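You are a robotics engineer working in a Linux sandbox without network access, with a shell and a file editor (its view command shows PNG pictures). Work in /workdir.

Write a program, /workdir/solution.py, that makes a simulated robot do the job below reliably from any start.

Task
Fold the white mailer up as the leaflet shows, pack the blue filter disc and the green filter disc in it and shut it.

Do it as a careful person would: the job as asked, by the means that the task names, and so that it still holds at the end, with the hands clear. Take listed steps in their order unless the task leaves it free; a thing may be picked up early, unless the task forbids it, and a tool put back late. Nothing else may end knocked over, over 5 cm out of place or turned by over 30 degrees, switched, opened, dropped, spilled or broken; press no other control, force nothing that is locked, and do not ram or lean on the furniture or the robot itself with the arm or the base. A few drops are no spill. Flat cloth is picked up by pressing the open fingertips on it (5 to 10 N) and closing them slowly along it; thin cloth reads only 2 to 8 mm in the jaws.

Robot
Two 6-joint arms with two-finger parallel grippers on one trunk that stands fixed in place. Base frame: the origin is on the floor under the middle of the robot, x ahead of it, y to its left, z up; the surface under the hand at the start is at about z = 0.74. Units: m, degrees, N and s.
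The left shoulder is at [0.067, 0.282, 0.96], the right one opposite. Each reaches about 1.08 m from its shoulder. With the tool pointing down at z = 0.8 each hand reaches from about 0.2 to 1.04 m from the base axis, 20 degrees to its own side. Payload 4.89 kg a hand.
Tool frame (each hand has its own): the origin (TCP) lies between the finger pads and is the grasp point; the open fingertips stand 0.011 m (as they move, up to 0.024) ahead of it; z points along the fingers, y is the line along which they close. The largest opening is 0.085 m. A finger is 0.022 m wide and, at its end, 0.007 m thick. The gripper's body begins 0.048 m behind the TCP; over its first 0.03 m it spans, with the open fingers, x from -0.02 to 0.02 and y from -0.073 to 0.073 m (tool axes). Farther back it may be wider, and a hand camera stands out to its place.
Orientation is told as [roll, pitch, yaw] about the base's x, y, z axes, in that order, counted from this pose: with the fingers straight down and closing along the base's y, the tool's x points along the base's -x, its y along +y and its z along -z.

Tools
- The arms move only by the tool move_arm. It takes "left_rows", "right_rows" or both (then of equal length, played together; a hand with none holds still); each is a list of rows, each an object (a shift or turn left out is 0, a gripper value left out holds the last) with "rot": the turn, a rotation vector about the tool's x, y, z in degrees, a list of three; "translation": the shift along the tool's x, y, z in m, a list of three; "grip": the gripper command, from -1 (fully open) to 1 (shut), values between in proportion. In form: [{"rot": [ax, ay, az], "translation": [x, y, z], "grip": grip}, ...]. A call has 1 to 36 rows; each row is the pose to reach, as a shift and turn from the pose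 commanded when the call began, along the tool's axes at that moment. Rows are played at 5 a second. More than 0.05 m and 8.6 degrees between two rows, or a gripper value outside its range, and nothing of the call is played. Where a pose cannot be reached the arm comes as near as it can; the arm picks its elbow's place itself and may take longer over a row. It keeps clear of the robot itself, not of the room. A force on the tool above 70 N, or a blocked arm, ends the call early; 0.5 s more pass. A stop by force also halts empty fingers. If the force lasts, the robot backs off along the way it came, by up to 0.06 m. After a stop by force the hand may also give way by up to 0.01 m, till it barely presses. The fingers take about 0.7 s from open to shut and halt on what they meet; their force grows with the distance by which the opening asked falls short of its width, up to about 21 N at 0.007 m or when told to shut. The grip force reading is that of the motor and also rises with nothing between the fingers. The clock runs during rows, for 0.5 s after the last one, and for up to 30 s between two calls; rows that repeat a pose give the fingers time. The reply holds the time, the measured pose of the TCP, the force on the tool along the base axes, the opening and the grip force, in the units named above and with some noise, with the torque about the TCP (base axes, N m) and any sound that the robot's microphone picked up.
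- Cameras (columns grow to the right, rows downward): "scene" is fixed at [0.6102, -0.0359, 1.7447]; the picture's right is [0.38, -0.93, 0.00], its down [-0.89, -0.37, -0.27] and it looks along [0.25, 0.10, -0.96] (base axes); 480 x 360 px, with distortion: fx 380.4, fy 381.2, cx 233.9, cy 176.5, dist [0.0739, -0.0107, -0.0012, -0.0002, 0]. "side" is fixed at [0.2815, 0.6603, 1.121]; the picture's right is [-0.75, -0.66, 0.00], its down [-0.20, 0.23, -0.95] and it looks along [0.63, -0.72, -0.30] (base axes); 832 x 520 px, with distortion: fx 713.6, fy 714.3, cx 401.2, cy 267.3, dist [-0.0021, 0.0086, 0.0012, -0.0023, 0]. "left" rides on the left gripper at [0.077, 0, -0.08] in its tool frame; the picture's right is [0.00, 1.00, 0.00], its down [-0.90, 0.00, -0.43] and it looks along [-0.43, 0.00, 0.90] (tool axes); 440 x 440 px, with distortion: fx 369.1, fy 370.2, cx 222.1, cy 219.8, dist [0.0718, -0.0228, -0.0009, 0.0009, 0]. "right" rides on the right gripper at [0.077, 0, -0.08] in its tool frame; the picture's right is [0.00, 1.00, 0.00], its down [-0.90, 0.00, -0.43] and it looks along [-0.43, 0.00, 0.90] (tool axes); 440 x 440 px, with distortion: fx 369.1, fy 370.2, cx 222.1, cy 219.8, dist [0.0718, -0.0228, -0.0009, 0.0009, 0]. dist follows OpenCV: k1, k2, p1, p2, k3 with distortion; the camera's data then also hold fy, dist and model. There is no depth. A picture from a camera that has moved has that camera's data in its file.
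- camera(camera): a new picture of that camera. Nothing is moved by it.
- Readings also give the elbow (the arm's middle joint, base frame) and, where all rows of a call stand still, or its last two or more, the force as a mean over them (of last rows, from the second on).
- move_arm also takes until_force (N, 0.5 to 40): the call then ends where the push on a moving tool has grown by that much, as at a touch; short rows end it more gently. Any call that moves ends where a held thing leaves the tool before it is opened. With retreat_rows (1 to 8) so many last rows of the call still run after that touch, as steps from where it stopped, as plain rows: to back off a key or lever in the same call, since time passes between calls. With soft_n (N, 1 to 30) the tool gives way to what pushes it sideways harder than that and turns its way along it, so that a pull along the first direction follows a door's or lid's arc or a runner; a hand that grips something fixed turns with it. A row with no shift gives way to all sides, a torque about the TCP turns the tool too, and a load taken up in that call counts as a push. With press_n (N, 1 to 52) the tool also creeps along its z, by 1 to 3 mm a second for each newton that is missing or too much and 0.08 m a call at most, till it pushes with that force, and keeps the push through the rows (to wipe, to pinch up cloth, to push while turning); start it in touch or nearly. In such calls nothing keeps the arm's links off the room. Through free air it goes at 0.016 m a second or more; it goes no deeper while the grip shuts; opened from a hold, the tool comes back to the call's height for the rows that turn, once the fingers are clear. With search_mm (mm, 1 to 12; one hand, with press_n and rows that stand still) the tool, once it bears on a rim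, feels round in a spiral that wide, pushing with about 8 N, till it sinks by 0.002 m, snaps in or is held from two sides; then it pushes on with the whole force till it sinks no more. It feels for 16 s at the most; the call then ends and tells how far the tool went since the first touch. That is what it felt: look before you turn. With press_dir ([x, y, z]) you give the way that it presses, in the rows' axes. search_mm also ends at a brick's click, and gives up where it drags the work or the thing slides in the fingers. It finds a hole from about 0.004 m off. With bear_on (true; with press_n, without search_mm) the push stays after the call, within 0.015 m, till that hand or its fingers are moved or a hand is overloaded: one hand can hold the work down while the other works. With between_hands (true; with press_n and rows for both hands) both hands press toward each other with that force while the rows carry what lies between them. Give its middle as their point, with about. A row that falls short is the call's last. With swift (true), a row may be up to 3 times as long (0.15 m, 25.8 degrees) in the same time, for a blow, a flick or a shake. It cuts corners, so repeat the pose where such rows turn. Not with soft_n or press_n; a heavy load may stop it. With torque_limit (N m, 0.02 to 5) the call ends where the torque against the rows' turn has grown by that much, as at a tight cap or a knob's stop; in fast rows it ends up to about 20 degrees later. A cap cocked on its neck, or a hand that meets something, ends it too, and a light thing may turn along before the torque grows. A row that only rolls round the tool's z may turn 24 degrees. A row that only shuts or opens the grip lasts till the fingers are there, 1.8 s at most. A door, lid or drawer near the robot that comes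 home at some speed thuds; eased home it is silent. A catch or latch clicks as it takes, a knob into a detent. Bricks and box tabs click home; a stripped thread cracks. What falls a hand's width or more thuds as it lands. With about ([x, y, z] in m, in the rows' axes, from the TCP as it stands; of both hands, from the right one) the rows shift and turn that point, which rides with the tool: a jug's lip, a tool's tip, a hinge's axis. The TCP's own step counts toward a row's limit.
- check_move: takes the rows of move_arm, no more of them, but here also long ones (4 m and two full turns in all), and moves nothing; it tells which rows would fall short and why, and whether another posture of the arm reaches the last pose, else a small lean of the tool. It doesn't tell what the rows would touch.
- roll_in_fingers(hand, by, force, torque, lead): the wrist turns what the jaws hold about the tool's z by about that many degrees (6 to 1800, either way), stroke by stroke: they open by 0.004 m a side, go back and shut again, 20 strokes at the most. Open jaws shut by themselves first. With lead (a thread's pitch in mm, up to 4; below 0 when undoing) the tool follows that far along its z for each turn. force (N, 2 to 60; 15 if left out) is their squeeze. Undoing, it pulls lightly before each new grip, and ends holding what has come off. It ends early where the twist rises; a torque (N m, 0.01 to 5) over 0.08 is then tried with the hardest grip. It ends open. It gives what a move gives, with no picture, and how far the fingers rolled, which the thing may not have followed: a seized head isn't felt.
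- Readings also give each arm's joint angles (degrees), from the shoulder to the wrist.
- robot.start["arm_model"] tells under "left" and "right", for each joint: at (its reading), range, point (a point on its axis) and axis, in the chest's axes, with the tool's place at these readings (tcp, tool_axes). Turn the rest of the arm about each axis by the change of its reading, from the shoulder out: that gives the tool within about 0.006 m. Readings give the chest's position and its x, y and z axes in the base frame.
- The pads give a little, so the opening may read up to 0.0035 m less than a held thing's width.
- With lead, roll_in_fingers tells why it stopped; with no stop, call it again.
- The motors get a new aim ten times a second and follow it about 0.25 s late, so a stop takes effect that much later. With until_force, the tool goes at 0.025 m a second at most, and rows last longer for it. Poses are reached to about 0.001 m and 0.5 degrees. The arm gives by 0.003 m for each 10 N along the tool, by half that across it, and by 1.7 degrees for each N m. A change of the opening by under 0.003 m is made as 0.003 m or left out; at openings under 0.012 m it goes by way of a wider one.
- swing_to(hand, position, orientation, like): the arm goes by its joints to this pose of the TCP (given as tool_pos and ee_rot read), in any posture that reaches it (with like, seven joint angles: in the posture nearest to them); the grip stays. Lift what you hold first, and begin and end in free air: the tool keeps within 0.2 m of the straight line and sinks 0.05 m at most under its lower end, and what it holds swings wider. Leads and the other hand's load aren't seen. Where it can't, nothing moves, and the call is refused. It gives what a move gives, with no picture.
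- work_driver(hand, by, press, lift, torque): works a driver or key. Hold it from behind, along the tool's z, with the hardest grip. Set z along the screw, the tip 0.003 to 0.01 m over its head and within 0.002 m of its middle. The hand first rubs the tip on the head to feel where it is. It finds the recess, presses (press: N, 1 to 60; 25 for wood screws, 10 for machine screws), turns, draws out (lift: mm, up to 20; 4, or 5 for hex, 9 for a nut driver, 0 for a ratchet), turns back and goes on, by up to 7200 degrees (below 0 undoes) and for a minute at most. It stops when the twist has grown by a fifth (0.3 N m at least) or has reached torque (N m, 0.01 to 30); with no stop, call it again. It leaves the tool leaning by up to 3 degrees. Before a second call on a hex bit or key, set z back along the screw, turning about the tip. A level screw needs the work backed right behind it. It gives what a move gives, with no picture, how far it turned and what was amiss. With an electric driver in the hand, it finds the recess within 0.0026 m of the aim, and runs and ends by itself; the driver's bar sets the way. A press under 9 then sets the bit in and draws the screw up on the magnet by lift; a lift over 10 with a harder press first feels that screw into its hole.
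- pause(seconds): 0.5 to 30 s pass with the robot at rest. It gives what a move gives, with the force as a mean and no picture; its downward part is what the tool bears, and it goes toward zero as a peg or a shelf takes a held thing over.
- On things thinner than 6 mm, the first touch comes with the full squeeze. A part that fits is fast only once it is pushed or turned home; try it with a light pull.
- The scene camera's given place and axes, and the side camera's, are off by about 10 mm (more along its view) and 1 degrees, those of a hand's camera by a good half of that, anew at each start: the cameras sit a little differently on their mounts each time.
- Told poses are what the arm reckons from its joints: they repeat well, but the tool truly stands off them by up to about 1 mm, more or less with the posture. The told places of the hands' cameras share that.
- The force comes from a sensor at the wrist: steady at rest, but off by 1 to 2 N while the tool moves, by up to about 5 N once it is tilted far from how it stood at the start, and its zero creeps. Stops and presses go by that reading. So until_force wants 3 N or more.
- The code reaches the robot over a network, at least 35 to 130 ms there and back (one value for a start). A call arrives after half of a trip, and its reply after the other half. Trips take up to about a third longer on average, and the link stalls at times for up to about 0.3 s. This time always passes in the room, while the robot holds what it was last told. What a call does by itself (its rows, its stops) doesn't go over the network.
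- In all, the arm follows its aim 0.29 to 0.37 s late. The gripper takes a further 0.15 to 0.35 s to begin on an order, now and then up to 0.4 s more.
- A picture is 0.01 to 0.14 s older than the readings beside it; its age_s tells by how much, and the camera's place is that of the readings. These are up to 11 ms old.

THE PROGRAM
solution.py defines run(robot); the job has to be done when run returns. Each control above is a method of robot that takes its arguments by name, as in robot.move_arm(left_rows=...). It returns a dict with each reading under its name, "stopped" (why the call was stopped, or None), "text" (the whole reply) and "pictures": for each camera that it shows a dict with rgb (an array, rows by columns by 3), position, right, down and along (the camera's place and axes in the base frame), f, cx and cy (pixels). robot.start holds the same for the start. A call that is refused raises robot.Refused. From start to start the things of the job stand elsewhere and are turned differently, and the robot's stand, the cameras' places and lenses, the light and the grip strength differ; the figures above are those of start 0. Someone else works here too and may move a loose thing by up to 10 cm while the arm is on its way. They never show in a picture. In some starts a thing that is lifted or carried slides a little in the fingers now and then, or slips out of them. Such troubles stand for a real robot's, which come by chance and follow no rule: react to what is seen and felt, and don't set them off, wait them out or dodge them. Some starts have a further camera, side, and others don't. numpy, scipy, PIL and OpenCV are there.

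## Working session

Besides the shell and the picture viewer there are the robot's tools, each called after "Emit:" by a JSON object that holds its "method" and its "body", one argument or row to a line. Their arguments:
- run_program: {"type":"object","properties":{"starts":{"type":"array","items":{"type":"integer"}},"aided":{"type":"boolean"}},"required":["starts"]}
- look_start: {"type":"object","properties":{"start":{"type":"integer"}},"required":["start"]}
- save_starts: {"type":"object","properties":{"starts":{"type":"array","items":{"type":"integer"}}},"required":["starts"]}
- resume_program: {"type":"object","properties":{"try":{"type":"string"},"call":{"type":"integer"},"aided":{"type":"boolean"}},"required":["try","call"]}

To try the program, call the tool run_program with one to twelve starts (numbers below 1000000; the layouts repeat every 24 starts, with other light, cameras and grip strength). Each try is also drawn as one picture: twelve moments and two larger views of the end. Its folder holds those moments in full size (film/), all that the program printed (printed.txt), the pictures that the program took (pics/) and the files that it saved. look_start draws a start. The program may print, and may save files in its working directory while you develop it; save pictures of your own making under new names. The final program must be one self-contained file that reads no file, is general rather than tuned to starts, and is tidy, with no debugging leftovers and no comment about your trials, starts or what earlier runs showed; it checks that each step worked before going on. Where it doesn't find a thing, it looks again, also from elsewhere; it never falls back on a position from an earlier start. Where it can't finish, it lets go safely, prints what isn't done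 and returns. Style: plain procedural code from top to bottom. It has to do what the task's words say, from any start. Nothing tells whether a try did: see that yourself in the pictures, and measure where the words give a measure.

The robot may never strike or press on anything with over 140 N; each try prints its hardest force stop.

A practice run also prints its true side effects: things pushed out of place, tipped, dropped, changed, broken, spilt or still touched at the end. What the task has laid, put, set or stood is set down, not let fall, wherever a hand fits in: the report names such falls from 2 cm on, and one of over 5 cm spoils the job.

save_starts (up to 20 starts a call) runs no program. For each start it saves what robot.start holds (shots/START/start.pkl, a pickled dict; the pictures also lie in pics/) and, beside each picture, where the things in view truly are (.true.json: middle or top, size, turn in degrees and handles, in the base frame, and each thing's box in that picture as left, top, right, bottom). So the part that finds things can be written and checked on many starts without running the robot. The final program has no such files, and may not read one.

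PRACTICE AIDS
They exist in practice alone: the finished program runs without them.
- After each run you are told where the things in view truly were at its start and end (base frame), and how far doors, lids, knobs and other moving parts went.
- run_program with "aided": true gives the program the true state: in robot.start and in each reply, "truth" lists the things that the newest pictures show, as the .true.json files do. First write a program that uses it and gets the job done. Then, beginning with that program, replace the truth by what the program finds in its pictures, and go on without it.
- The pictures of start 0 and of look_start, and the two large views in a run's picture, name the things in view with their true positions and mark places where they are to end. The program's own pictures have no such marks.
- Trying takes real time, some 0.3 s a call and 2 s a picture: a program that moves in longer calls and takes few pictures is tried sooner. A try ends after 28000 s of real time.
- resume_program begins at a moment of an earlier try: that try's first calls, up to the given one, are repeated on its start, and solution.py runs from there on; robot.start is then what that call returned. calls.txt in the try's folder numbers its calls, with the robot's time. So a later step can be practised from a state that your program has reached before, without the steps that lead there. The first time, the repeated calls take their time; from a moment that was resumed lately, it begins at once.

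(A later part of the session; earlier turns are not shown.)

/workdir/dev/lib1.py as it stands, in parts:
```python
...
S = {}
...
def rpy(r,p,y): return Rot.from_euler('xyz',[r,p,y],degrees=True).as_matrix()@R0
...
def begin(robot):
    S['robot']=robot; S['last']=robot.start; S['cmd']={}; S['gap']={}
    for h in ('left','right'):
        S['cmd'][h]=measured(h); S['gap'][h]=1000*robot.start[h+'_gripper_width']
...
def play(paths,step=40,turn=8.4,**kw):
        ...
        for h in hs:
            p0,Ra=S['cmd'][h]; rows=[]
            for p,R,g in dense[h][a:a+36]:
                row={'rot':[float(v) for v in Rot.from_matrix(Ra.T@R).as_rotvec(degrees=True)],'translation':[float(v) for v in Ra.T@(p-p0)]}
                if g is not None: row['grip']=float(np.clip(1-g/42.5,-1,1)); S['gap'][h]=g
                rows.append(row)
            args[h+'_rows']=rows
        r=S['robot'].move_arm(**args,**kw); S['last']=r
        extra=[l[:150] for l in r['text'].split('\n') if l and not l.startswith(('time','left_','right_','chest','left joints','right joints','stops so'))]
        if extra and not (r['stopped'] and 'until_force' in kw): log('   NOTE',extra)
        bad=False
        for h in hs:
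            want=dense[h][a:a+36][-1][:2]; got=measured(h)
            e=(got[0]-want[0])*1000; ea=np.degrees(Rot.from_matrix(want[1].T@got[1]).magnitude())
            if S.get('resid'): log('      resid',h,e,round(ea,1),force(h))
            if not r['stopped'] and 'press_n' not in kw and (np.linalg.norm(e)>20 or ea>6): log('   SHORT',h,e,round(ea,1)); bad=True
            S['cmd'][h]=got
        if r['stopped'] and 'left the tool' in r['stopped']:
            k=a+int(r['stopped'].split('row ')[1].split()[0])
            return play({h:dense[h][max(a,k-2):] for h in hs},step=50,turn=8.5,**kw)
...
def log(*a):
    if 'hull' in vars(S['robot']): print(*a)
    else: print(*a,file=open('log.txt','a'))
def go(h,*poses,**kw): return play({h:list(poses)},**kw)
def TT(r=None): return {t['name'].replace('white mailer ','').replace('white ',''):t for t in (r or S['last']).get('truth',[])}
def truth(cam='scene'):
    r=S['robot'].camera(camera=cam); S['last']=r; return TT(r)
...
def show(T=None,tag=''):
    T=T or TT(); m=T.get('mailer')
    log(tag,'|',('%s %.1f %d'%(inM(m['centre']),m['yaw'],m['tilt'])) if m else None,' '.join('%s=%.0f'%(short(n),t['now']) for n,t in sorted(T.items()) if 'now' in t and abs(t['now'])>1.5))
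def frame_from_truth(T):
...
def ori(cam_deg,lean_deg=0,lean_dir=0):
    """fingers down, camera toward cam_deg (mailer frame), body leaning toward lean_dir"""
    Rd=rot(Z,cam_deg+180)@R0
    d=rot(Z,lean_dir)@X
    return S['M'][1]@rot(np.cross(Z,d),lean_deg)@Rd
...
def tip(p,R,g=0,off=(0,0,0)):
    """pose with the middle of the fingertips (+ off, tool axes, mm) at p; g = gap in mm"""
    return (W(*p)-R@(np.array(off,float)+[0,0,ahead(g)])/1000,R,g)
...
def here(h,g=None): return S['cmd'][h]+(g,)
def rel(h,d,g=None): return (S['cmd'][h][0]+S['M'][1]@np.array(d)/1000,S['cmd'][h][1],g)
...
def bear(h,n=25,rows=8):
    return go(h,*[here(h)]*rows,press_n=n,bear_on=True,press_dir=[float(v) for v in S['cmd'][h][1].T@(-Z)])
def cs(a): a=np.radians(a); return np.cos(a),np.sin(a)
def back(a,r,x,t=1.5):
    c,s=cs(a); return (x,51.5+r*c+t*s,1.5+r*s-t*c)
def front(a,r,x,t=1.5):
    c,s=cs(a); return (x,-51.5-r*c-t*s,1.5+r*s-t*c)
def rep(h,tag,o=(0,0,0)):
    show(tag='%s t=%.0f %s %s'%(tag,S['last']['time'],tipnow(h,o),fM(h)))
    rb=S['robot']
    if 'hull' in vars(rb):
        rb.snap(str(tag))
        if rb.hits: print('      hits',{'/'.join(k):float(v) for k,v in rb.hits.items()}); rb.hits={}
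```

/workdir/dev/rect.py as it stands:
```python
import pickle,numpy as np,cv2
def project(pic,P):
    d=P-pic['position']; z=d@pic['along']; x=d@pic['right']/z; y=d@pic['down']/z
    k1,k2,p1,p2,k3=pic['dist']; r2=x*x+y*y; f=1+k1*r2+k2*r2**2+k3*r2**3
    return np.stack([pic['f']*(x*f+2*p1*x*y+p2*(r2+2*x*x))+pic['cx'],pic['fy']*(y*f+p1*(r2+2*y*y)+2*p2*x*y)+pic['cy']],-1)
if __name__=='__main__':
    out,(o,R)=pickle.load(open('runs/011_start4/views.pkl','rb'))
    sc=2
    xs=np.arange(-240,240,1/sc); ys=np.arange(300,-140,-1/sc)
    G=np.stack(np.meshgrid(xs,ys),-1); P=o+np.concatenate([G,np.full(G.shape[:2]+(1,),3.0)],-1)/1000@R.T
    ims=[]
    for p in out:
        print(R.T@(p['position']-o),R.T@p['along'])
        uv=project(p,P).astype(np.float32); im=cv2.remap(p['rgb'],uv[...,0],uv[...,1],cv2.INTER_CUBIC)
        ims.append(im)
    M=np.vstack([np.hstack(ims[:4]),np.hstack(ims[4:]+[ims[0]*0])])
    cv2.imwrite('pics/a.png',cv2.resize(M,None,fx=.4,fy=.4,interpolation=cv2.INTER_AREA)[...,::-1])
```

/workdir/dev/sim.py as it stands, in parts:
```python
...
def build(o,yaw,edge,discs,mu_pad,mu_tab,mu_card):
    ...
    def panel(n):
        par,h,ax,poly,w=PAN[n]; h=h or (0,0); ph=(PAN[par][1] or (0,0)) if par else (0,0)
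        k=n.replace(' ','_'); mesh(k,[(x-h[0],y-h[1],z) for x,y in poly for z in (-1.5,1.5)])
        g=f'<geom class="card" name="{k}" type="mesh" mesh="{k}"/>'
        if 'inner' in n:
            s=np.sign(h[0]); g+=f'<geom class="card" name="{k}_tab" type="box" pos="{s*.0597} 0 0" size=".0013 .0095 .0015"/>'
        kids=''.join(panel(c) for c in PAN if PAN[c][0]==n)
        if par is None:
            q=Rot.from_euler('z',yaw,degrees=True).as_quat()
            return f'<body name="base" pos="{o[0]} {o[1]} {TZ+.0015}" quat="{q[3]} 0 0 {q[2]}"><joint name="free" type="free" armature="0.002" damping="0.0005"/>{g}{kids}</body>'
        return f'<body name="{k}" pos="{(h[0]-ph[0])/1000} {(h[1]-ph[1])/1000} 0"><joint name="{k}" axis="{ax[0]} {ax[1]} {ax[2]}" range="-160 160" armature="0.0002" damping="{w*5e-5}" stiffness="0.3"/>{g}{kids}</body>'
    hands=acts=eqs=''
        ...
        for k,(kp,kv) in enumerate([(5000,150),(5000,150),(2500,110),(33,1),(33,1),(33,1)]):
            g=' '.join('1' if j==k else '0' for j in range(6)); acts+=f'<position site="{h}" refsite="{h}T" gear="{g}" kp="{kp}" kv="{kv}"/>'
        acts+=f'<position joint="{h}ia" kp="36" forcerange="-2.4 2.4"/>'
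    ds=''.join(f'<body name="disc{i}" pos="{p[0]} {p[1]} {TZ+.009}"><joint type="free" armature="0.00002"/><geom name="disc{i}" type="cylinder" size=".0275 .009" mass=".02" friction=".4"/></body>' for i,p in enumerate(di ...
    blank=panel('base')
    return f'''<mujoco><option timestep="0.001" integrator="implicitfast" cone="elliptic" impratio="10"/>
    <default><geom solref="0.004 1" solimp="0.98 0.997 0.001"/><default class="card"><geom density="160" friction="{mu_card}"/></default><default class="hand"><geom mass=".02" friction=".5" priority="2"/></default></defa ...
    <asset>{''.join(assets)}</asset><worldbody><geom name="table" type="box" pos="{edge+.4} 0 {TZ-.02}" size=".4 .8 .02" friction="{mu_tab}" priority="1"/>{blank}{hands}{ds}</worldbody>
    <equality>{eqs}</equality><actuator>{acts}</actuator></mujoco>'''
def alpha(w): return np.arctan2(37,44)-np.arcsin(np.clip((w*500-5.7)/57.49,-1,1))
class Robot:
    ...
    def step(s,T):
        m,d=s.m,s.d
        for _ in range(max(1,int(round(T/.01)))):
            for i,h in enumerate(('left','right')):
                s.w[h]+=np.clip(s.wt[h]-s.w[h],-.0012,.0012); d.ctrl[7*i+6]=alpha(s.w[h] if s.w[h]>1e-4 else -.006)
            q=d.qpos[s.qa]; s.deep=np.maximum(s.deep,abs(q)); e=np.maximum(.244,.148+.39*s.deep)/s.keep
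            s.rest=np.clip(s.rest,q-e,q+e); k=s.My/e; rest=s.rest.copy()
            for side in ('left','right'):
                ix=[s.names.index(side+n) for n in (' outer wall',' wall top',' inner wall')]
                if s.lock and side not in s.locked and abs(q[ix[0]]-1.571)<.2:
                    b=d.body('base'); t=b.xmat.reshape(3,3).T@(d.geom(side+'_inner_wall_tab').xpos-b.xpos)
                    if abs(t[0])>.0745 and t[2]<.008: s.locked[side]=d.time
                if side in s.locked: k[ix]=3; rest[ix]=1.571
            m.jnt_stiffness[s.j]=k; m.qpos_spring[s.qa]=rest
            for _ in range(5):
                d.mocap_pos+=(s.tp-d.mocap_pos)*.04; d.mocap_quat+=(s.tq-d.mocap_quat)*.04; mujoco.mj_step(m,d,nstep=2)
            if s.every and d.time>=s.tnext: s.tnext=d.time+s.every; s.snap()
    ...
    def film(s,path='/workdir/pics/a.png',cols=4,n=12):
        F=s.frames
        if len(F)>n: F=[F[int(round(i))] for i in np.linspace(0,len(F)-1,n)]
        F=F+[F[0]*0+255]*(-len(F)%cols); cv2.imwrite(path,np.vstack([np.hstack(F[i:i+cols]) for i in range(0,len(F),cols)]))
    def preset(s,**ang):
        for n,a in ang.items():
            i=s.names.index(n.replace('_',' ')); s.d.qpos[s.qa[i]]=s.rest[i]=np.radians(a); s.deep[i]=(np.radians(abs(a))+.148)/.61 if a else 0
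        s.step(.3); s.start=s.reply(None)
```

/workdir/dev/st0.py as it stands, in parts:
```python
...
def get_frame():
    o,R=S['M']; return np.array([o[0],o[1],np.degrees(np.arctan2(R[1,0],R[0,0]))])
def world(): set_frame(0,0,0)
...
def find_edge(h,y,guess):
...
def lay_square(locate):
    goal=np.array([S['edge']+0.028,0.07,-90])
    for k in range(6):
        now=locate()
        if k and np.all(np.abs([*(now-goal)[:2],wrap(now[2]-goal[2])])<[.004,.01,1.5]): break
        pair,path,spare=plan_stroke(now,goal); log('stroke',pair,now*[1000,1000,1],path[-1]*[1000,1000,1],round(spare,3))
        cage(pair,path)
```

```bash
cd /workdir; cat dev/r3.py | head -50; for r in 012_start4 013_start4 014_start22; do echo == $r; cut -c1-170 runs/$r/printed.txt | tail -32; done
```

```text
import pickle,numpy as np,cv2,sys
sys.path.insert(0,'dev')
from rect import project
ims=[]
sc=0.2
xs=np.arange(1400,400,-1/sc); ys=np.arange(800,-800,-1/sc)
Yg,Xg=np.meshgrid(ys,xs)
P=np.stack([Xg,Yg,np.full_like(Xg,740)],-1)/1000
for s in range(24):
    d=pickle.load(open(f'shots/{s}/start.pkl','rb')); p=d['pictures']['scene']
    uv=project(p,P).astype(np.float32); im=cv2.remap(cv2.GaussianBlur(p['rgb'],(0,0),0.7),uv[...,0],uv[...,1],cv2.INTER_LINEAR)
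    for x in (600,1000): cv2.line(im,(0,int((1400-x)*sc)),(400,int((1400-x)*sc)),(255,0,0),1)
    for y in (0,-700): cv2.line(im,(int((800-y)*sc),0),(int((800-y)*sc),300),(255,0,0),1)
    cv2.putText(im,str(s),(3,15),0,0.5,(255,255,0))
    ims.append(im)
cv2.imwrite('pics/a.png',np.vstack([np.hstack(ims[i*4:i*4+4]) for i in range(6)])[...,::-1])
== 012_start4
[ -25.2 -114.3    1.3] [ 0.1 -0.6  0.3] [ 2.1 -2.9 19.6]
[ -24.7 -113.8   -0.6] [-1.  -5.6  2. ] -0.0
10 [ -24.7 -112.7    8.6] [-0.  -4.3 -1.8] 8.2
20 [ -24.9 -110.9   18. ] [-0.8 -6.  -2.5] 13.6
30 [ -24.8 -106.7   28. ] [-0.6 -6.5 -1.3] 24.9
40 [ -24.9 -100.6   38. ] [-1.3 -7.   0.6] 36.6
50 [-24.8 -93.5  45.9] [-1.3 -6.4  1.5] 46.4
released [0.  0.  0.2] 19.4
 | ([0.733, 0.006, 0.741], -87.0, 0) BW=0 FW=19 LBE=0 LFE=0 LLW=-0 LOW=0 L=-0 RBE=0 RFE=0 RLW=-0 ROW=0 RWT=-0
45 [-24.9 -88.8  36.2] [-1.7 -1.  -2.1] 44.9
   back [-1.   1.6  0.1] 22.0
60 [-25.1 -78.5  45.1] [-1.7 -0.6 -2.4] 56.9
   back [-1.1  1.3  0.2] 27.0
75 [-24.7 -66.4  50.6] [-0.  -2.3 -0.3] 72.2
   back [-0.9  1.8  0.2] 35.5
90 [-25.  -52.5  53.2] [-1.5 -1.8  0.3] 87.8
   back [-0.9  1.4 -0.1] 44.0
110 [-25.3 -35.   50.6] [ 0.4 -1.3  1.1] 107.9
   back [-1.   1.7 -0.1] 55.4
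130 [-25.1 -19.1  42.1] [-0.5 -0.8  2.3] 128.6
   back [-0.8  1.4  0.3] 67.0
 | ([0.733, 0.006, 0.741], -87.0, 0) BW=0 FW=67 LBE=0 LFE=-0 LLW=-0 LOW=0 L=-0 RBE=0 RFE=-0 RLW=-0 ROW=0 RWT=-0
 | ([0.733, 0.006, 0.741], -87.0, 0) BW=0 FW=67 LBE=0 LFE=-0 LLW=-0 LOW=0 L=-0 RBE=0 RFE=-0 RLW=-0 ROW=0 RWT=-0
== 013_start4
resume | ([0.733, 0.006, 0.741], -87.0, 0) BW=0 FW=67 LBE=0 LFE=-0 LLW=-0 LOW=0 L=-0 RBE=0 RFE=-0 RLW=-0 ROW=0 RWT=-0
128 0 [-50.2 -20.8  43.9] [-1.5 -1.2  1.3] [-1.5 -1.2  1.3] 126.5   back [-0.8  1.3  0.1] 69.7
128 0 [-49.8 -21.2  43.9] [-0.  -0.4  1.9] [-0.  -0.4  1.9] 124.7   back [-0.9  0.8  0.2] 70.7
128 10 [-50.  -20.9  43.9] [-1.3 -0.4  2.1] [-0.7 -0.4  2.2] 124.7   back [-0.3  1.2  0.2] 72.2
128 30 [-50.4 -21.2  44.2] [ 0.7 -0.8  1.7] [-0.1 -0.5  2. ] 124.0   back [-0.4  1.1  0.1] 72.2
140 0 [-50.  -12.4  37.5] [ 0.4 -2.9  3.5] [ 0.4 -2.9  3.5] 135.0   back [-0.6  1.   0.4] 76.1
150 0 [-49.8  -7.3  32.2] [ 0.3 -5.1  8.6] [ 0.3 -5.1  8.6] 142.4   back [-0.1  1.3  0.5] 80.4
160 0 [-49.3  -2.   27.8] [ 1.  -1.8 14.6] [ 1.  -1.8 14.6] 147.3   back [-0.5  1.   0.4] 83.9
170 0 [-49.2   1.2  18.6] [ 1.1 -1.7 13.1] [ 1.1 -1.7 13.1] 158.7   back [-0.   1.1  0.6] 88.7
   SHORT left 0.009 0.4
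175 0 [-48.9  -0.1  16.5] [-1.7 -7.3 19.6] [-1.7 -7.3 19.6] 160.8   SHORT left 0.0086 0.3
   back [-0.6  1.2  0.2] 92.5
   SHORT left 0.0113 0.6
178 0 [-49.7   0.5  16.2] [-0.5 -8.  23.2] [-0.5 -8.  23.2] 161.2   SHORT left 0.0102 0.7
   back [-0.7  1.   0.7] 94.5
   SHORT left 0.011 0.6
178 20 [-49.3   0.5  15.6] [ -2.7 -10.   22.7] [-2.4 -7.4 23.2] 161.3   SHORT left 0.01 0.2
   back [-0.5  0.8  0.6] 96.4
 | ([0.742, 0.009, 0.741], -93.0, 0) BW=0 FW=96 LBE=0 LFE=-45 LOW=0 L=-0 RBE=0 RFE=-45 RIW=-0 RLW=-0 ROW=0 RWT=-0
== 014_start22
   NOTE ['left hand out of reach, approached as far as the arm can: row 19 (row 19: joint 3 at its end (1 is at the shoulder); short by 0.009 m and 3.0 degrees)']
   SHORT left 0.0088 3.1
hold t=8 [ -0.4 -20.9  12. ] [-0.4 -1.8 24.6] | ([0.713, -0.091, 0.741], -78.0, 0) BW=-0 FW=0 LBE=0 LFE=0 LLW=-0 LOW=0 LWT=-0 L=-0 RFE=0 ROW=0 RWT=-0 TF=-0
touch t=12 [-93.1 200.4   0.5] [-0.3  1.6  0. ] | ([0.713, -0.091, 0.741], -78.0, 0) BW=0 FW=0 LBE=0 LFE=0 LLW=0 LOW=0 LWT=-0 L=-0 RFE=0 ROW=0 RWT=-0 TF=-0
push t=13 [-93.1 200.3  -0. ] [-0.9  8.2  0.6] | ([0.713, -0.091, 0.741], -78.0, 0) BW=-0 FW=0 LBE=0 LFE=0 LLW=-0 LOW=0 LWT=-0 L=-0 RFE=0 ROW=0 RWT=-0 TF=0
10 t=15 [-93.5 198.   24.7] [-1.6  6.1 -0.1] | ([0.713, -0.091, 0.741], -78.0, 0) BW=6 FW=0 LBE=0 LFE=0 LLW=4 LOW=0 LWT=-0 L=5 RFE=0 ROW=0 RWT=-0 TF=0
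20 t=17 [-93.2 190.7  50.2] [-2.1  5.5 -0.2] | ([0.713, -0.091, 0.741], -78.0, 0) BW=12 FW=0 LBE=0 LFE=0 LLW=7 LOW=0 LWT=-0 L=11 RFE=0 ROW=0 RWT=-0 TF=0
30 t=19 [-92.  178.3  72.3] [0.5 0.5 0. ] | ([0.713, -0.091, 0.741], -78.0, 0) BW=1 FW=0 LBE=0 LFE=0 LLW=0 LOW=0 LWT=-0 L=-1 RFE=0 ROW=0 RWT=-0 TF=0
40 t=22 [-92.5 164.1  92.7] [ 0.1  0.3 -0.3] | ([0.713, -0.091, 0.741], -78.0, 0) BW=1 FW=0 LBE=0 LFE=0 LLW=0 LOW=0 LWT=-0 L=-1 RBE=0 RFE=0 ROW=0 RWT=-0
50 t=24 [-92.7 146.2 110.1] [ 0.1  0.2 -0.1] | ([0.713, -0.091, 0.741], -78.0, 0) BW=1 FW=0 LBE=0 LFE=0 LLW=0 LOW=0 LWT=-0 L=-1 RBE=0 RFE=0 ROW=0 RWT=-0
```

```bash
cd /workdir/dev; python3 - <<'EOF'
s=open('sim.py').read()
s=s.replace("s.rest=np.clip(s.rest,q-e,q+e); k=s.My/e","s.rest=np.clip(s.rest,q-e,q+np.where(s.rest>.1,.28,.25)); k=s.My/e")
s=s.replace("s.deep=np.maximum(s.deep,abs(q)); e=np.maximum(.244,.148+.39*s.deep)/s.keep","s.deep=np.maximum(s.deep,q); e=np.maximum(.244,.19+.39*s.deep)/s.keep")
s=s.replace('range="-160 160"','range="-163 163"').replace("(np.radians(abs(a))+.148)/.61","(np.radians(abs(a))+.19)/.61")
open('sim.py','w').write(s)
s=open('lib1.py').read()
s=s.replace("'stops so'","'stops so'").replace("if extra and not (r['stopped'] and 'until_force' in kw): log('   NOTE',extra)","if extra and not (r['stopped'] and 'until_force' in kw): log('   NOTE',extra)\n        for k in r:\n            if 'sound' in k or 'heard' in k: log('   SOUND',k,r[k])")
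open('lib1.py','w').write(s)
EOF
cat > st1.py <<'EOF'
def HAND(s): return L if s<0 else Rr
def mo(s,cam,lean=0,d=0):
    """orientation written for the left side (s=-1), mirrored for the right"""
    return ori(cam,lean,d) if s<0 else ori(180-cam,lean,180-d)
def mp(s,x,y,z): return (-s*x,y,z)
def edge_y(x):
    """y of the table's edge in the mailer's frame at this x"""
    o,R=S['M']; return ((S['edge']-o[0])*1000-R[0,0]*x)/R[0,1]
def lift(h,dz=40,g=None): go(h,rel(h,(0,0,dz),g),step=25)
def raise_walls():
    Rh=ori(-90); R=ori(-90,70,180)
    play({Rr:[tip((25,-82,90),Rh),tip((25,-82,10),Rh)],L:[tip((-120,238,110),R),tip((-105,238,45),R)]})
    go(Rr,tip((25,-80,-13),Rh),step=6); rep(Rr,'seesaw')
    go(L,tip((-45,238,42),R),step=20); rep(L,'under')
    go(Rr,tip((25,-82,14),Rh),step=5); rep(Rr,'let')
    go(Rr,tip((25,-70,30),Rh),tip((25,-5,30),Rh),step=25); go(Rr,tip((25,-5,5),Rh),step=6); bear(Rr,30,6); rep(Rr,'hold')
    go(L,*[tip(back(a,187,-45,13),R) for a in range(20,91,10)],step=35); rep(L,'80')
    go(L,*[tip(back(a,187,-45,13),R) for a in range(80,29,-10)],tip((-130,200,110),R),step=40); rep(L,'off')
    R=ori(-90,45,-90)
    go(L,tip((-150,60,170),ori(-90,30,180)),tip((-110,-140,110),R),tip((-50,-150,30),R),tip((-50,-150,-20),R),tip((-50,-108,-30),R)); rep(L,'under')
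    go(L,*[tip(front(a,46,-50,13),R) for a in range(0,100,10)],step=15); rep(L,90)
    go(L,*[tip(front(a,46,-50,13),R) for a in (70,50,35)],tip((-70,-130,60),R),tip((-110,-110,130),R),step=30); rep(L,'off')
    lift(Rr)
def hold_side(s,n=35):
    h=HAND(s); R=mo(s,180,15,180)
    go(h,tip(mp(s,-165,0,110),R),tip(mp(s,-165,5,30),R)); go(h,tip(mp(s,-165,5,7),R),step=10); bear(h,n,7); rep(h,'hold')
def crease_back(top=160):
    R=ori(-90,70,180)
    go(L,tip((-150,60,170),ori(-90,30,180)),tip((-140,215,120),R),tip(back(22,187,-110,13),R),tip(back(22,187,-45,13),R)); rep(L,'under')
    go(L,*[tip(back(a,187,-45,13),R) for a in range(30,131,10)],step=35); rep(L,'130')
    R=ori(-120,40,150)
    go(L,tip(back(128,150,-45,13),ori(-100,60,165)),tip(back(126,100,-45,13),R),tip(back(124,48,-40,11),R),step=15); rep(L,'slid')
    R=ori(-120,25,150)
    go(L,*[tip(back(a,48,-40,t),R) for a,t in ((135,9),(145,7),(155,4),(top,0))],step=6); rep(L,top)
    go(L,*[here(L)]*5); rep(L,top)
    R=ori(-120,45,150)
    go(L,*[tip(back(a,r,x,14),R) for a,r,x in((140,48,-40),(115,48,-50),(90,50,-70),(70,70,-110))],tip((-170,110,110),R),step=25); rep(L,'off')
def crease_front(top=160):
    R=ori(-90,45,-90); x=-22
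    go(L,tip((-170,20,150),ori(-90,20,180)),tip((-90,-140,110),R),tip((x,-130,50),R),tip(front(30,46,x,14),R)); rep(L,'under')
    go(L,*[tip(front(a,46,x,t),R) for a,t in ((50,14),(70,13),(90,12),(110,11),(125,10),(140,8),(150,6),(top,0))],step=8); rep(L,top)
    go(L,*[here(L)]*5); rep(L,top)
    go(L,*[tip(front(a,46,x,14),R) for a in (140,115,90,75)],tip((-60,-120,100),R),step=25); rep(L,'off')
def hold_front(s):
    h=HAND(s); R=mo(s,180,15,180)
    go(h,tip(mp(s,-62,-56,120),R,45),tip(mp(s,-45,-54,80),R,45),tip(mp(s,-42,-52,32),R,45),step=30)
    go(h,*[tip(mp(s,-42,-51.5,32),R,g) for g in (30,15,0)]); go(h,rel(h,(0,0,-2.5))); rep(h,'grip')
def free_front(s):
    h=HAND(s); go(h,*[here(h,40)]*2); go(h,rel(h,(s*15,0,90)),step=30)
def ear(s,k):
    """k=1 back ear, -1 front ear"""
    h=HAND(s); R=mo(s,-90,55,180)
    def P(x,y,z=11): return tip(mp(s,x,k*y,z),R)
    go(h,P(-150,110,110),P(-125,112,50),P(-100,104,14)); rep(h,'behind')
    go(h,P(-98,80),P(-101,55),P(-99,35),step=12); rep(h,'30')
    go(h,P(-86,22),P(-70,19),step=10); rep(h,'100')
    go(h,P(-57,23),P(-50,29),P(-49,34),step=6); rep(h,'160')
    go(h,*[here(h)]*4)
    go(h,P(-52,24),P(-72,16),P(-92,14,14),P(-125,14,40),P(-150,10,90),step=25); rep(h,'off')
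def side(a,r,t=1.5):
    c,s=cs(a); return (-83.2-r*c-t*s,1.5+r*s-t*c)
def side_wall(s):
    h=HAND(s); e=edge_y(s*195)
    def P(x,y,z,lean,g=0):   # inner finger's pad at x,z
        R=mo(s,-90,lean,-90); d=R.T@S['M'][1]@np.array([-s,0,0])
        return tip(mp(s,x,y,z),R,g,(0,np.sign(d[1])*g/2,0))
    y=e-4-11*np.cos(np.radians(55))
    go(h,P(-195,-100,70,55),P(-195,-90,-22,55),P(-195,y,-24,55)); rep(h,'under')
    go(h,P(-195,y,14,55),P(-192,-25,22,55),step=10); rep(h,'up')
    go(h,*[P(side(a,108,9)[0],-25,side(a,108,9)[1],55) for a in range(30,91,10)],step=20); rep(h,90)
    go(h,P(-72,-20,110,48),P(-55,-14,104,40),step=10); rep(h,'45')
    go(h,P(-42,-10,88,35,20),P(-38,-8,72,28,45),step=10); rep(h,'90')
    go(h,P(-38,-5,55,22,65),step=8); rep(h,'120')
    go(h,P(-40,0,28,15,62),step=8); rep(h,'140')
    R=mo(s,-90,15,-90)
    for x,z,g in ((-74,26,50),(-77,25,38),(-79,24,26),(-80,24,16),(-80,24,8)): go(h,tip(mp(s,x,0,z),R,g)); rep(h,'hem')
    go(h,*[tip(mp(s,-80,0,28),R,40)]*3); go(h,tip(mp(s,-80,-20,100),R,40),step=15); rep(h,'off')
EOF
cat > e8.py <<'EOF'
def locate():
    frame_from_truth(truth()); f=get_frame(); log('at',f*[1000,1000,1]); return f
def away(h):
    s=1 if h==L else -1; M=S['M']; p,R=S['cmd'][h]; world()
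    go(h,(np.array([p[0],p[1],max(p[2],0.88)]),R,None),(np.array([S['edge']+.02,0.05+s*0.28,0.95]),rpy(0,0,0),0)); S['M']=M
STEPS=[lambda:(raise_walls(),locate()),
 lambda:(hold_side(1),crease_back(),locate()),
 lambda:(crease_front(),lift(Rr),away(L),locate()),
 lambda:(go(Rr,rel(Rr,(0,0,90))),hold_front(1),ear(-1,1),ear(-1,-1),free_front(1),away(Rr),locate()),
 lambda:(go(L,rel(L,(0,0,60))),hold_front(-1),ear(1,1),ear(1,-1),locate()),
 lambda:(side_wall(1),free_front(-1),away(L),locate()),
 lambda:(hold_front(1),side_wall(-1),free_front(1),locate(),show(tag='end'))]
def run(robot):
    begin(robot); T=TT(robot.start)
    S['edge']=find_edge(L,330,0.6)
    lay_square(locate)
    for i,f in enumerate(STEPS): log('STEP',i,S['last']['time']); f()
EOF
cat > t7.py <<'EOF'
import sys,mujoco,pickle,os; from sim import Robot
for f in ('lib1','st1','st0','e8'): exec(open(f+'.py').read())
a,b=int(sys.argv[1]),int(sys.argv[2])
if a==0: rb=Robot(mu_pad=.55,o=(.648,.07),discs=((.95,.45),(.95,-.45))); begin(rb); S['edge']=.62; frame_from_truth(TT())
else: S.update(pickle.load(open(f'/tmp/s{a}.pkl','rb'))); rb=S['robot']
rb.view=eval(sys.argv[3]) if len(sys.argv)>3 else (-30,25); rb.frames=[]
for i in range(a,b):
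    STEPS[i](); F=rb.frames; rb.frames=[]; pickle.dump(S,open(f'/tmp/s{i+1}.pkl','wb')); rb.frames=F
rb.film(n=12)
EOF
time python3 t7.py 0 3 | cut -c1-170
```

```text
seesaw t=4 [ 25.  -80.  -12.7] [-0.  -0.1  0.8] | [ 0.  -2.5 11.2] -90.0 21 BW=-2
under t=5 [-45. 238.  42.] [ 0.  0. -0.] | [ 0.  -2.5 11.1] -90.0 20 BW=-2 FW=-2
let t=7 [ 25.  -82.   13.7] [ 0. -0.  0.] | [ 0.  -1.1  7.3] -90.0 12 
hold t=11 [25.1 -4.7  3. ] [ 0.4  1.7 29.8] | [ 0.1 -1.   1.6] -90.3 0 BW=12 L=9 TF=2
80 t=13 [-45.   64.7 188.6] [0.1 0.9 0.4] | [ 0.1 -1.   1.6] -90.3 0 BW=81 L=12 TF=2
off t=15 [-130.   199.8  109.9] [-0. -0.  0.] | [ 0.1 -1.1  1.6] -90.3 0 BW=34
under t=20 [ -50. -108.  -30.] [ 0.  0. -0.] | [ 0.1 -1.1  1.6] -90.3 0 BW=34
90 t=22 [-49.9 -65.3  47.4] [ 0.5 -2.9 -1.2] | [ 0.1 -1.   1.6] -90.4 0 BW=34 FW=86
off t=24 [-110.1 -109.4  130. ] [-0.  0.  0.] | [ 0.1 -1.   1.6] -90.4 0 BW=35 FW=41
at [647.   69.9 -90.4]
hold t=31 [165.5   5.    5.7] [-5.6 -0.  34.8] | [0.1 0.  1.6] -90.4 0 BW=35 FW=41
under t=35 [-45.  229.8  59.5] [ 0.  0. -0.] | [0.3 0.  1.6] -90.4 0 BW=35 FW=41
130 t=37 [-45.1 -58.6 153.2] [-0.1  0.8  0.5] | [ 0.4 -0.6  1.6] -90.2 0 BW=120 FW=41 L=15 TF=3
slid t=40 [-40.4  34.2  48.6] [-0.3  2.2  3.4] | [ 0.4 -0.8  1.6] -90.2 0 BW=120 FW=41 LBE=-2 RBE=-2
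160 t=42 [-40.5   7.3  24.5] [ 3.4  3.9 22.1] | [ 0.5 -5.1  1.6] -88.9 0 BW=156 FW=41 LBE=-77 RBE=-90
      hits {'left_back_ear/leftfola': 7.8}
160 t=43 [-40.3   7.4  24.3] [ 4.2  4.2 21.5] | [ 0.5 -5.2  1.6] -88.8 0 BW=156 FW=41 LBE=-77 RBE=-90
      hits {'left_back_ear/leftfola': 7.4}
off t=46 [-170.   108.2  101.5] [-0.  0.  0.] | [ 0.4 -5.7  1.6] -88.7 0 BW=84 FW=41 LBE=-62 RBE=-76
      hits {'left_back_ear/leftfola': 5.0, 'left_back_ear/leftcpla': 4.4}
at [641.3  69.6 -88.7]
under t=50 [-22.  -98.3  12.4] [ 0.  0. -0.] | [ 0.1 -0.   1.6] -88.7 0 BW=84 FW=41 LBE=-62 RBE=-76
160 t=54 [-21.9 -14.4  27.5] [ -0.1 -11.5  30.2] | [ 0.1 12.5  1.6] -92.5 0 BW=84 FW=134 LBE=-62 LFE=-16 RBE=-76 RFE=-16
160 t=55 [-22.1 -14.7  26.8] [ -0.6 -12.9  26.7] | [ 0.1 12.8  1.6] -92.6 0 BW=84 FW=134 LBE=-62 LFE=-18 RBE=-76 RFE=-18
off t=57 [ -59.6 -112.9   91.5] [-0. -0.  0.] | [ 0.2 14.3  1.6] -93.0 0 BW=84 FW=71 LBE=-62 LFE=-4 RBE=-76 RFE=-3
at [655.6  69.9 -93. ]
real	0m10.850s
user	0m10.842s
sys	0m0.096s
```

```bash
cd /workdir/dev; python3 - <<'EOF'
s=open('sim.py').read()
s=s.replace("<equality>{eqs}</equality>","<contact>{''.join(f'<exclude body1=\"base\" body2=\"{a}_{b}_ear\"/>' for a in ('left','right') for b in ('front','back'))}</contact><equality>{eqs}</equality>")
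open('sim.py','w').write(s)
s=open('st1.py').read()
s=s.replace("""tip(back(124,48,-40,11),R),step=15)""","""tip(back(124,54,-30,11),R),step=15)""")
s=s.replace("""    go(L,*[tip(back(a,48,-40,t),R) for a,t in ((135,9),(145,7),(155,4),(top,0))],step=6); rep(L,top)
    go(L,*[here(L)]*5); rep(L,top)
""","""    for y,z in ((24,46),(20,40),(17,33),(15,27),(13,21),(12,16),(11,12)): go(L,tip((-30,y,z),R),step=6); rep(L,top)
""")
s=s.replace("""    go(L,*[tip(front(a,46,x,t),R) for a,t in ((50,14),(70,13),(90,12),(110,11),(125,10),(140,8),(150,6),(top,0))],step=8); rep(L,top)
    go(L,*[here(L)]*5); rep(L,top)
""","""    go(L,*[tip(front(a,r,x,t),R) for a,r,t in ((50,46,14),(70,48,13),(90,50,12),(110,52,11),(122,52,10))],step=12); rep(L,120)
    for y,z in ((-26,46),(-22,40),(-19,34),(-17,28),(-15,22),(-14,17),(-13,13)): go(L,tip((x,y,z),R),step=6); rep(L,top)
""")
open('st1.py','w').write(s)
EOF
time python3 t7.py 0 3 | cut -c1-170 | tail -n +10
```

```text
at [647.   69.9 -90.4]
hold t=31 [165.5   5.    5.7] [-5.6 -0.  34.8] | [0.1 0.  1.6] -90.4 0 BW=35 FW=41
under t=35 [-45.  229.8  59.5] [ 0.  0. -0.] | [0.3 0.  1.6] -90.4 0 BW=35 FW=41
130 t=37 [-45.1 -58.6 153.2] [-0.1  0.8  0.5] | [ 0.4 -0.6  1.6] -90.2 0 BW=121 FW=41 LBE=-2 L=13 RBE=-2 TF=3
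slid t=40 [-30.4  30.8  53.3] [-0.6  1.8  2.8] | [ 0.4 -0.7  1.6] -90.2 0 BW=121 FW=41 LBE=-2 RBE=-2
160 t=40 [-30.   24.   46.5] [-0.7  1.8  4. ] | [ 0.4 -0.8  1.6] -90.2 0 BW=130 FW=41 LBE=-9 RBE=-9
160 t=41 [-29.9  20.   40.4] [-0.1  1.5  5.3] | [ 0.4 -0.8  1.6] -90.2 0 BW=137 FW=41 LBE=-14 RBE=-14
160 t=42 [-30.   16.8  33. ] [-0.2  0.7  5.3] | [ 0.4 -0.8  1.6] -90.2 0 BW=146 FW=41 LBE=-23 RBE=-23
160 t=43 [-30.   14.9  26.9] [-0.3  0.1  5.1] | [ 0.4 -0.8  1.6] -90.2 0 BW=153 FW=41 LBE=-29 RBE=-28
160 t=44 [-30.   12.9  20.9] [-0.2 -0.4  4.9] | [ 0.4 -0.8  1.6] -90.2 0 BW=160 FW=41 LBE=-34 RBE=-34
160 t=44 [-30.   12.3  17.9] [ 1.1 -0.1 10.4] | [ 0.4 -0.8  1.6] -90.2 0 BW=164 FW=40 LBE=-36 RBE=-36
160 t=45 [-30.3  12.   16.2] [ 3.3  2.7 22.1] | [ 0.4 -0.8  1.6] -90.2 0 BW=166 FW=38 LBE=-37 RBE=-37
off t=48 [-169.   108.4  102.9] [-0.  0.  0.] | [ 0.4 -0.9  1.6] -90.1 0 BW=90 FW=41 LBE=-23 RBE=-23
at [646.1  69.5 -90.1]
under t=51 [-22.  -98.3  12.4] [ 0.  0. -0.] | [-0.   0.   1.6] -90.2 0 BW=90 FW=41 LBE=-23 RBE=-23
120 t=54 [-22.4 -33.5  51.2] [-1.7 -3.5 -0. ] | [ 0.4 12.5 12.8] -94.0 5 BW=90 FW=107 LBE=-23 RBE=-23 RIW=2 RWT=2
160 t=55 [-21.9 -25.9  45.9] [-1.3 -3.2 -0.1] | [ 0.2 15.4  5.3] -94.9 2 BW=90 FW=111 LBE=-23 RBE=-23
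160 t=55 [-21.8 -21.9  40.8] [-0.3 -2.2  2.7] | [ 0.2 16.   1.5] -95.1 0 BW=90 FW=115 LBE=-23 RBE=-23
160 t=56 [-21.9 -19.1  34.3] [-0.  -2.4  3.7] | [ 0.2 16.   1.5] -95.1 0 BW=90 FW=121 LBE=-23 LFE=-2 RBE=-23 RFE=-2
160 t=57 [-22.  -17.2  28.5] [-0.1 -2.7  5.3] | [ 0.2 16.1  1.5] -95.1 0 BW=90 FW=127 LBE=-23 LFE=-6 RBE=-23 RFE=-6
160 t=58 [-22.  -15.1  22.6] [-0.  -2.5  7.2] | [ 0.2 16.1  1.5] -95.1 0 BW=90 FW=135 LBE=-23 LFE=-12 RBE=-23 RFE=-12
160 t=58 [-22.1 -16.4  20.8] [-0.6 -6.2 18.7] | [ 0.2 16.1  1.6] -95.1 0 BW=90 FW=135 LBE=-23 LFE=-12 RBE=-23 RFE=-12
160 t=59 [-21.8 -12.5  14.7] [ 0.4 -2.6 25.3] | [ 0.2 16.2  1.6] -95.1 0 BW=90 FW=164 LBE=-23 LFE=-36 RBE=-23 RFE=-36
off t=61 [ -59.9 -116.3   92.7] [-0. -0.  0.] | [ 0.3 16.6  1.6] -95.3 0 BW=90 FW=89 LBE=-23 LFE=-23 RBE=-23 RFE=-23
at [662.7  69.4 -95.3]
real	0m11.370s
user	0m11.498s
sys	0m0.064s
```

```bash
cd /workdir/dev; python3 - <<'EOF'
s=open('st1.py').read()
s=s.replace("R=ori(-90,45,-90); x=-22","R=ori(-90,45,-90); x=45")
s=s.replace("tip(front(30,46,x,14),R)); rep(L,'under')","tip(front(30,54,x,14),R)); rep(L,'under')")
s=s.replace("((50,46,14),(70,48,13),(90,50,12),(110,52,11),(122,52,10))","((50,55,14),(70,55,13),(90,54,12),(110,53,11),(122,52,10))")
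s=s.replace("((24,46),(20,40),(17,33),(15,27),(13,21),(12,16),(11,12))","((24,46),(20,40),(17,33),(15,27),(13,21),(12,16))")
open('st1.py','w').write(s)
EOF
time python3 t7.py 1 3 | cut -c1-170 | tail -n 14
```

```text
160 t=44 [-30.   12.3  17.9] [ 1.1 -0.1 10.4] | [ 0.4 -0.8  1.6] -90.2 0 BW=164 FW=40 LBE=-36 RBE=-36
off t=47 [-169.5  109.4  106.7] [-0.  0.  0.] | [ 0.4 -1.   1.6] -90.1 0 BW=89 FW=41 LBE=-22 RBE=-22
at [646.   69.5 -90.1]
under t=51 [  45.  -105.3   16.4] [ 0.  0. -0.] | [-0.  -0.   1.6] -90.1 0 BW=89 FW=41 LBE=-22 RBE=-22
120 t=53 [ 44.9 -33.2  51.5] [-0.5 -2.3  1.2] | [-0.   1.3  1.5] -90.5 0 BW=89 FW=114 LBE=-22 RBE=-22
160 t=54 [ 45.1 -25.9  46.8] [ 0.1 -1.3  3.9] | [-0.   1.4  1.6] -90.5 0 BW=89 FW=123 LBE=-22 LFE=-3 RBE=-22 RFE=-3
160 t=55 [ 45.  -22.2  40.1] [ 0.  -1.9  4.1] | [-0.   1.4  1.6] -90.5 0 BW=89 FW=129 LBE=-22 LFE=-8 RBE=-22 RFE=-8
160 t=56 [ 45.  -19.3  34.7] [ 0.  -2.   6.4] | [-0.   1.4  1.6] -90.5 0 BW=89 FW=135 LBE=-22 LFE=-12 RBE=-22 RFE=-12
160 t=56 [ 45.  -17.1  28.7] [ 0.  -1.2  9.1] | [-0.   1.4  1.6] -90.5 0 BW=89 FW=145 LBE=-22 LFE=-22 RBE=-22 RFE=-22
160 t=57 [ 45.  -14.3  21.7] [0.1 0.7 8.6] | [-0.   1.4  1.6] -90.5 0 BW=89 FW=159 LBE=-22 LFE=-33 RBE=-22 RFE=-33
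160 t=58 [ 45. -14.  19.] [ 0.1  2.8 15.9] | [-0.   1.4  1.6] -90.5 0 BW=89 FW=164 LBE=-22 LFE=-36 RBE=-22 RFE=-36
160 t=59 [ 45.  -14.   17.7] [-0.   4.6 31.3] | [-0.   1.3  1.5] -90.5 0 BW=89 FW=167 LBE=-22 LFE=-37 RBE=-22 RFE=-38
off t=61 [ -60.  -117.4   92.1] [-0. -0.  0.] | [-0.   1.4  1.6] -90.5 0 BW=89 FW=91 LBE=-22 LFE=-23 RBE=-22 RFE=-23
at [647.4  69.7 -90.5]
real	0m8.497s
user	0m8.529s
sys	0m0.083s
```

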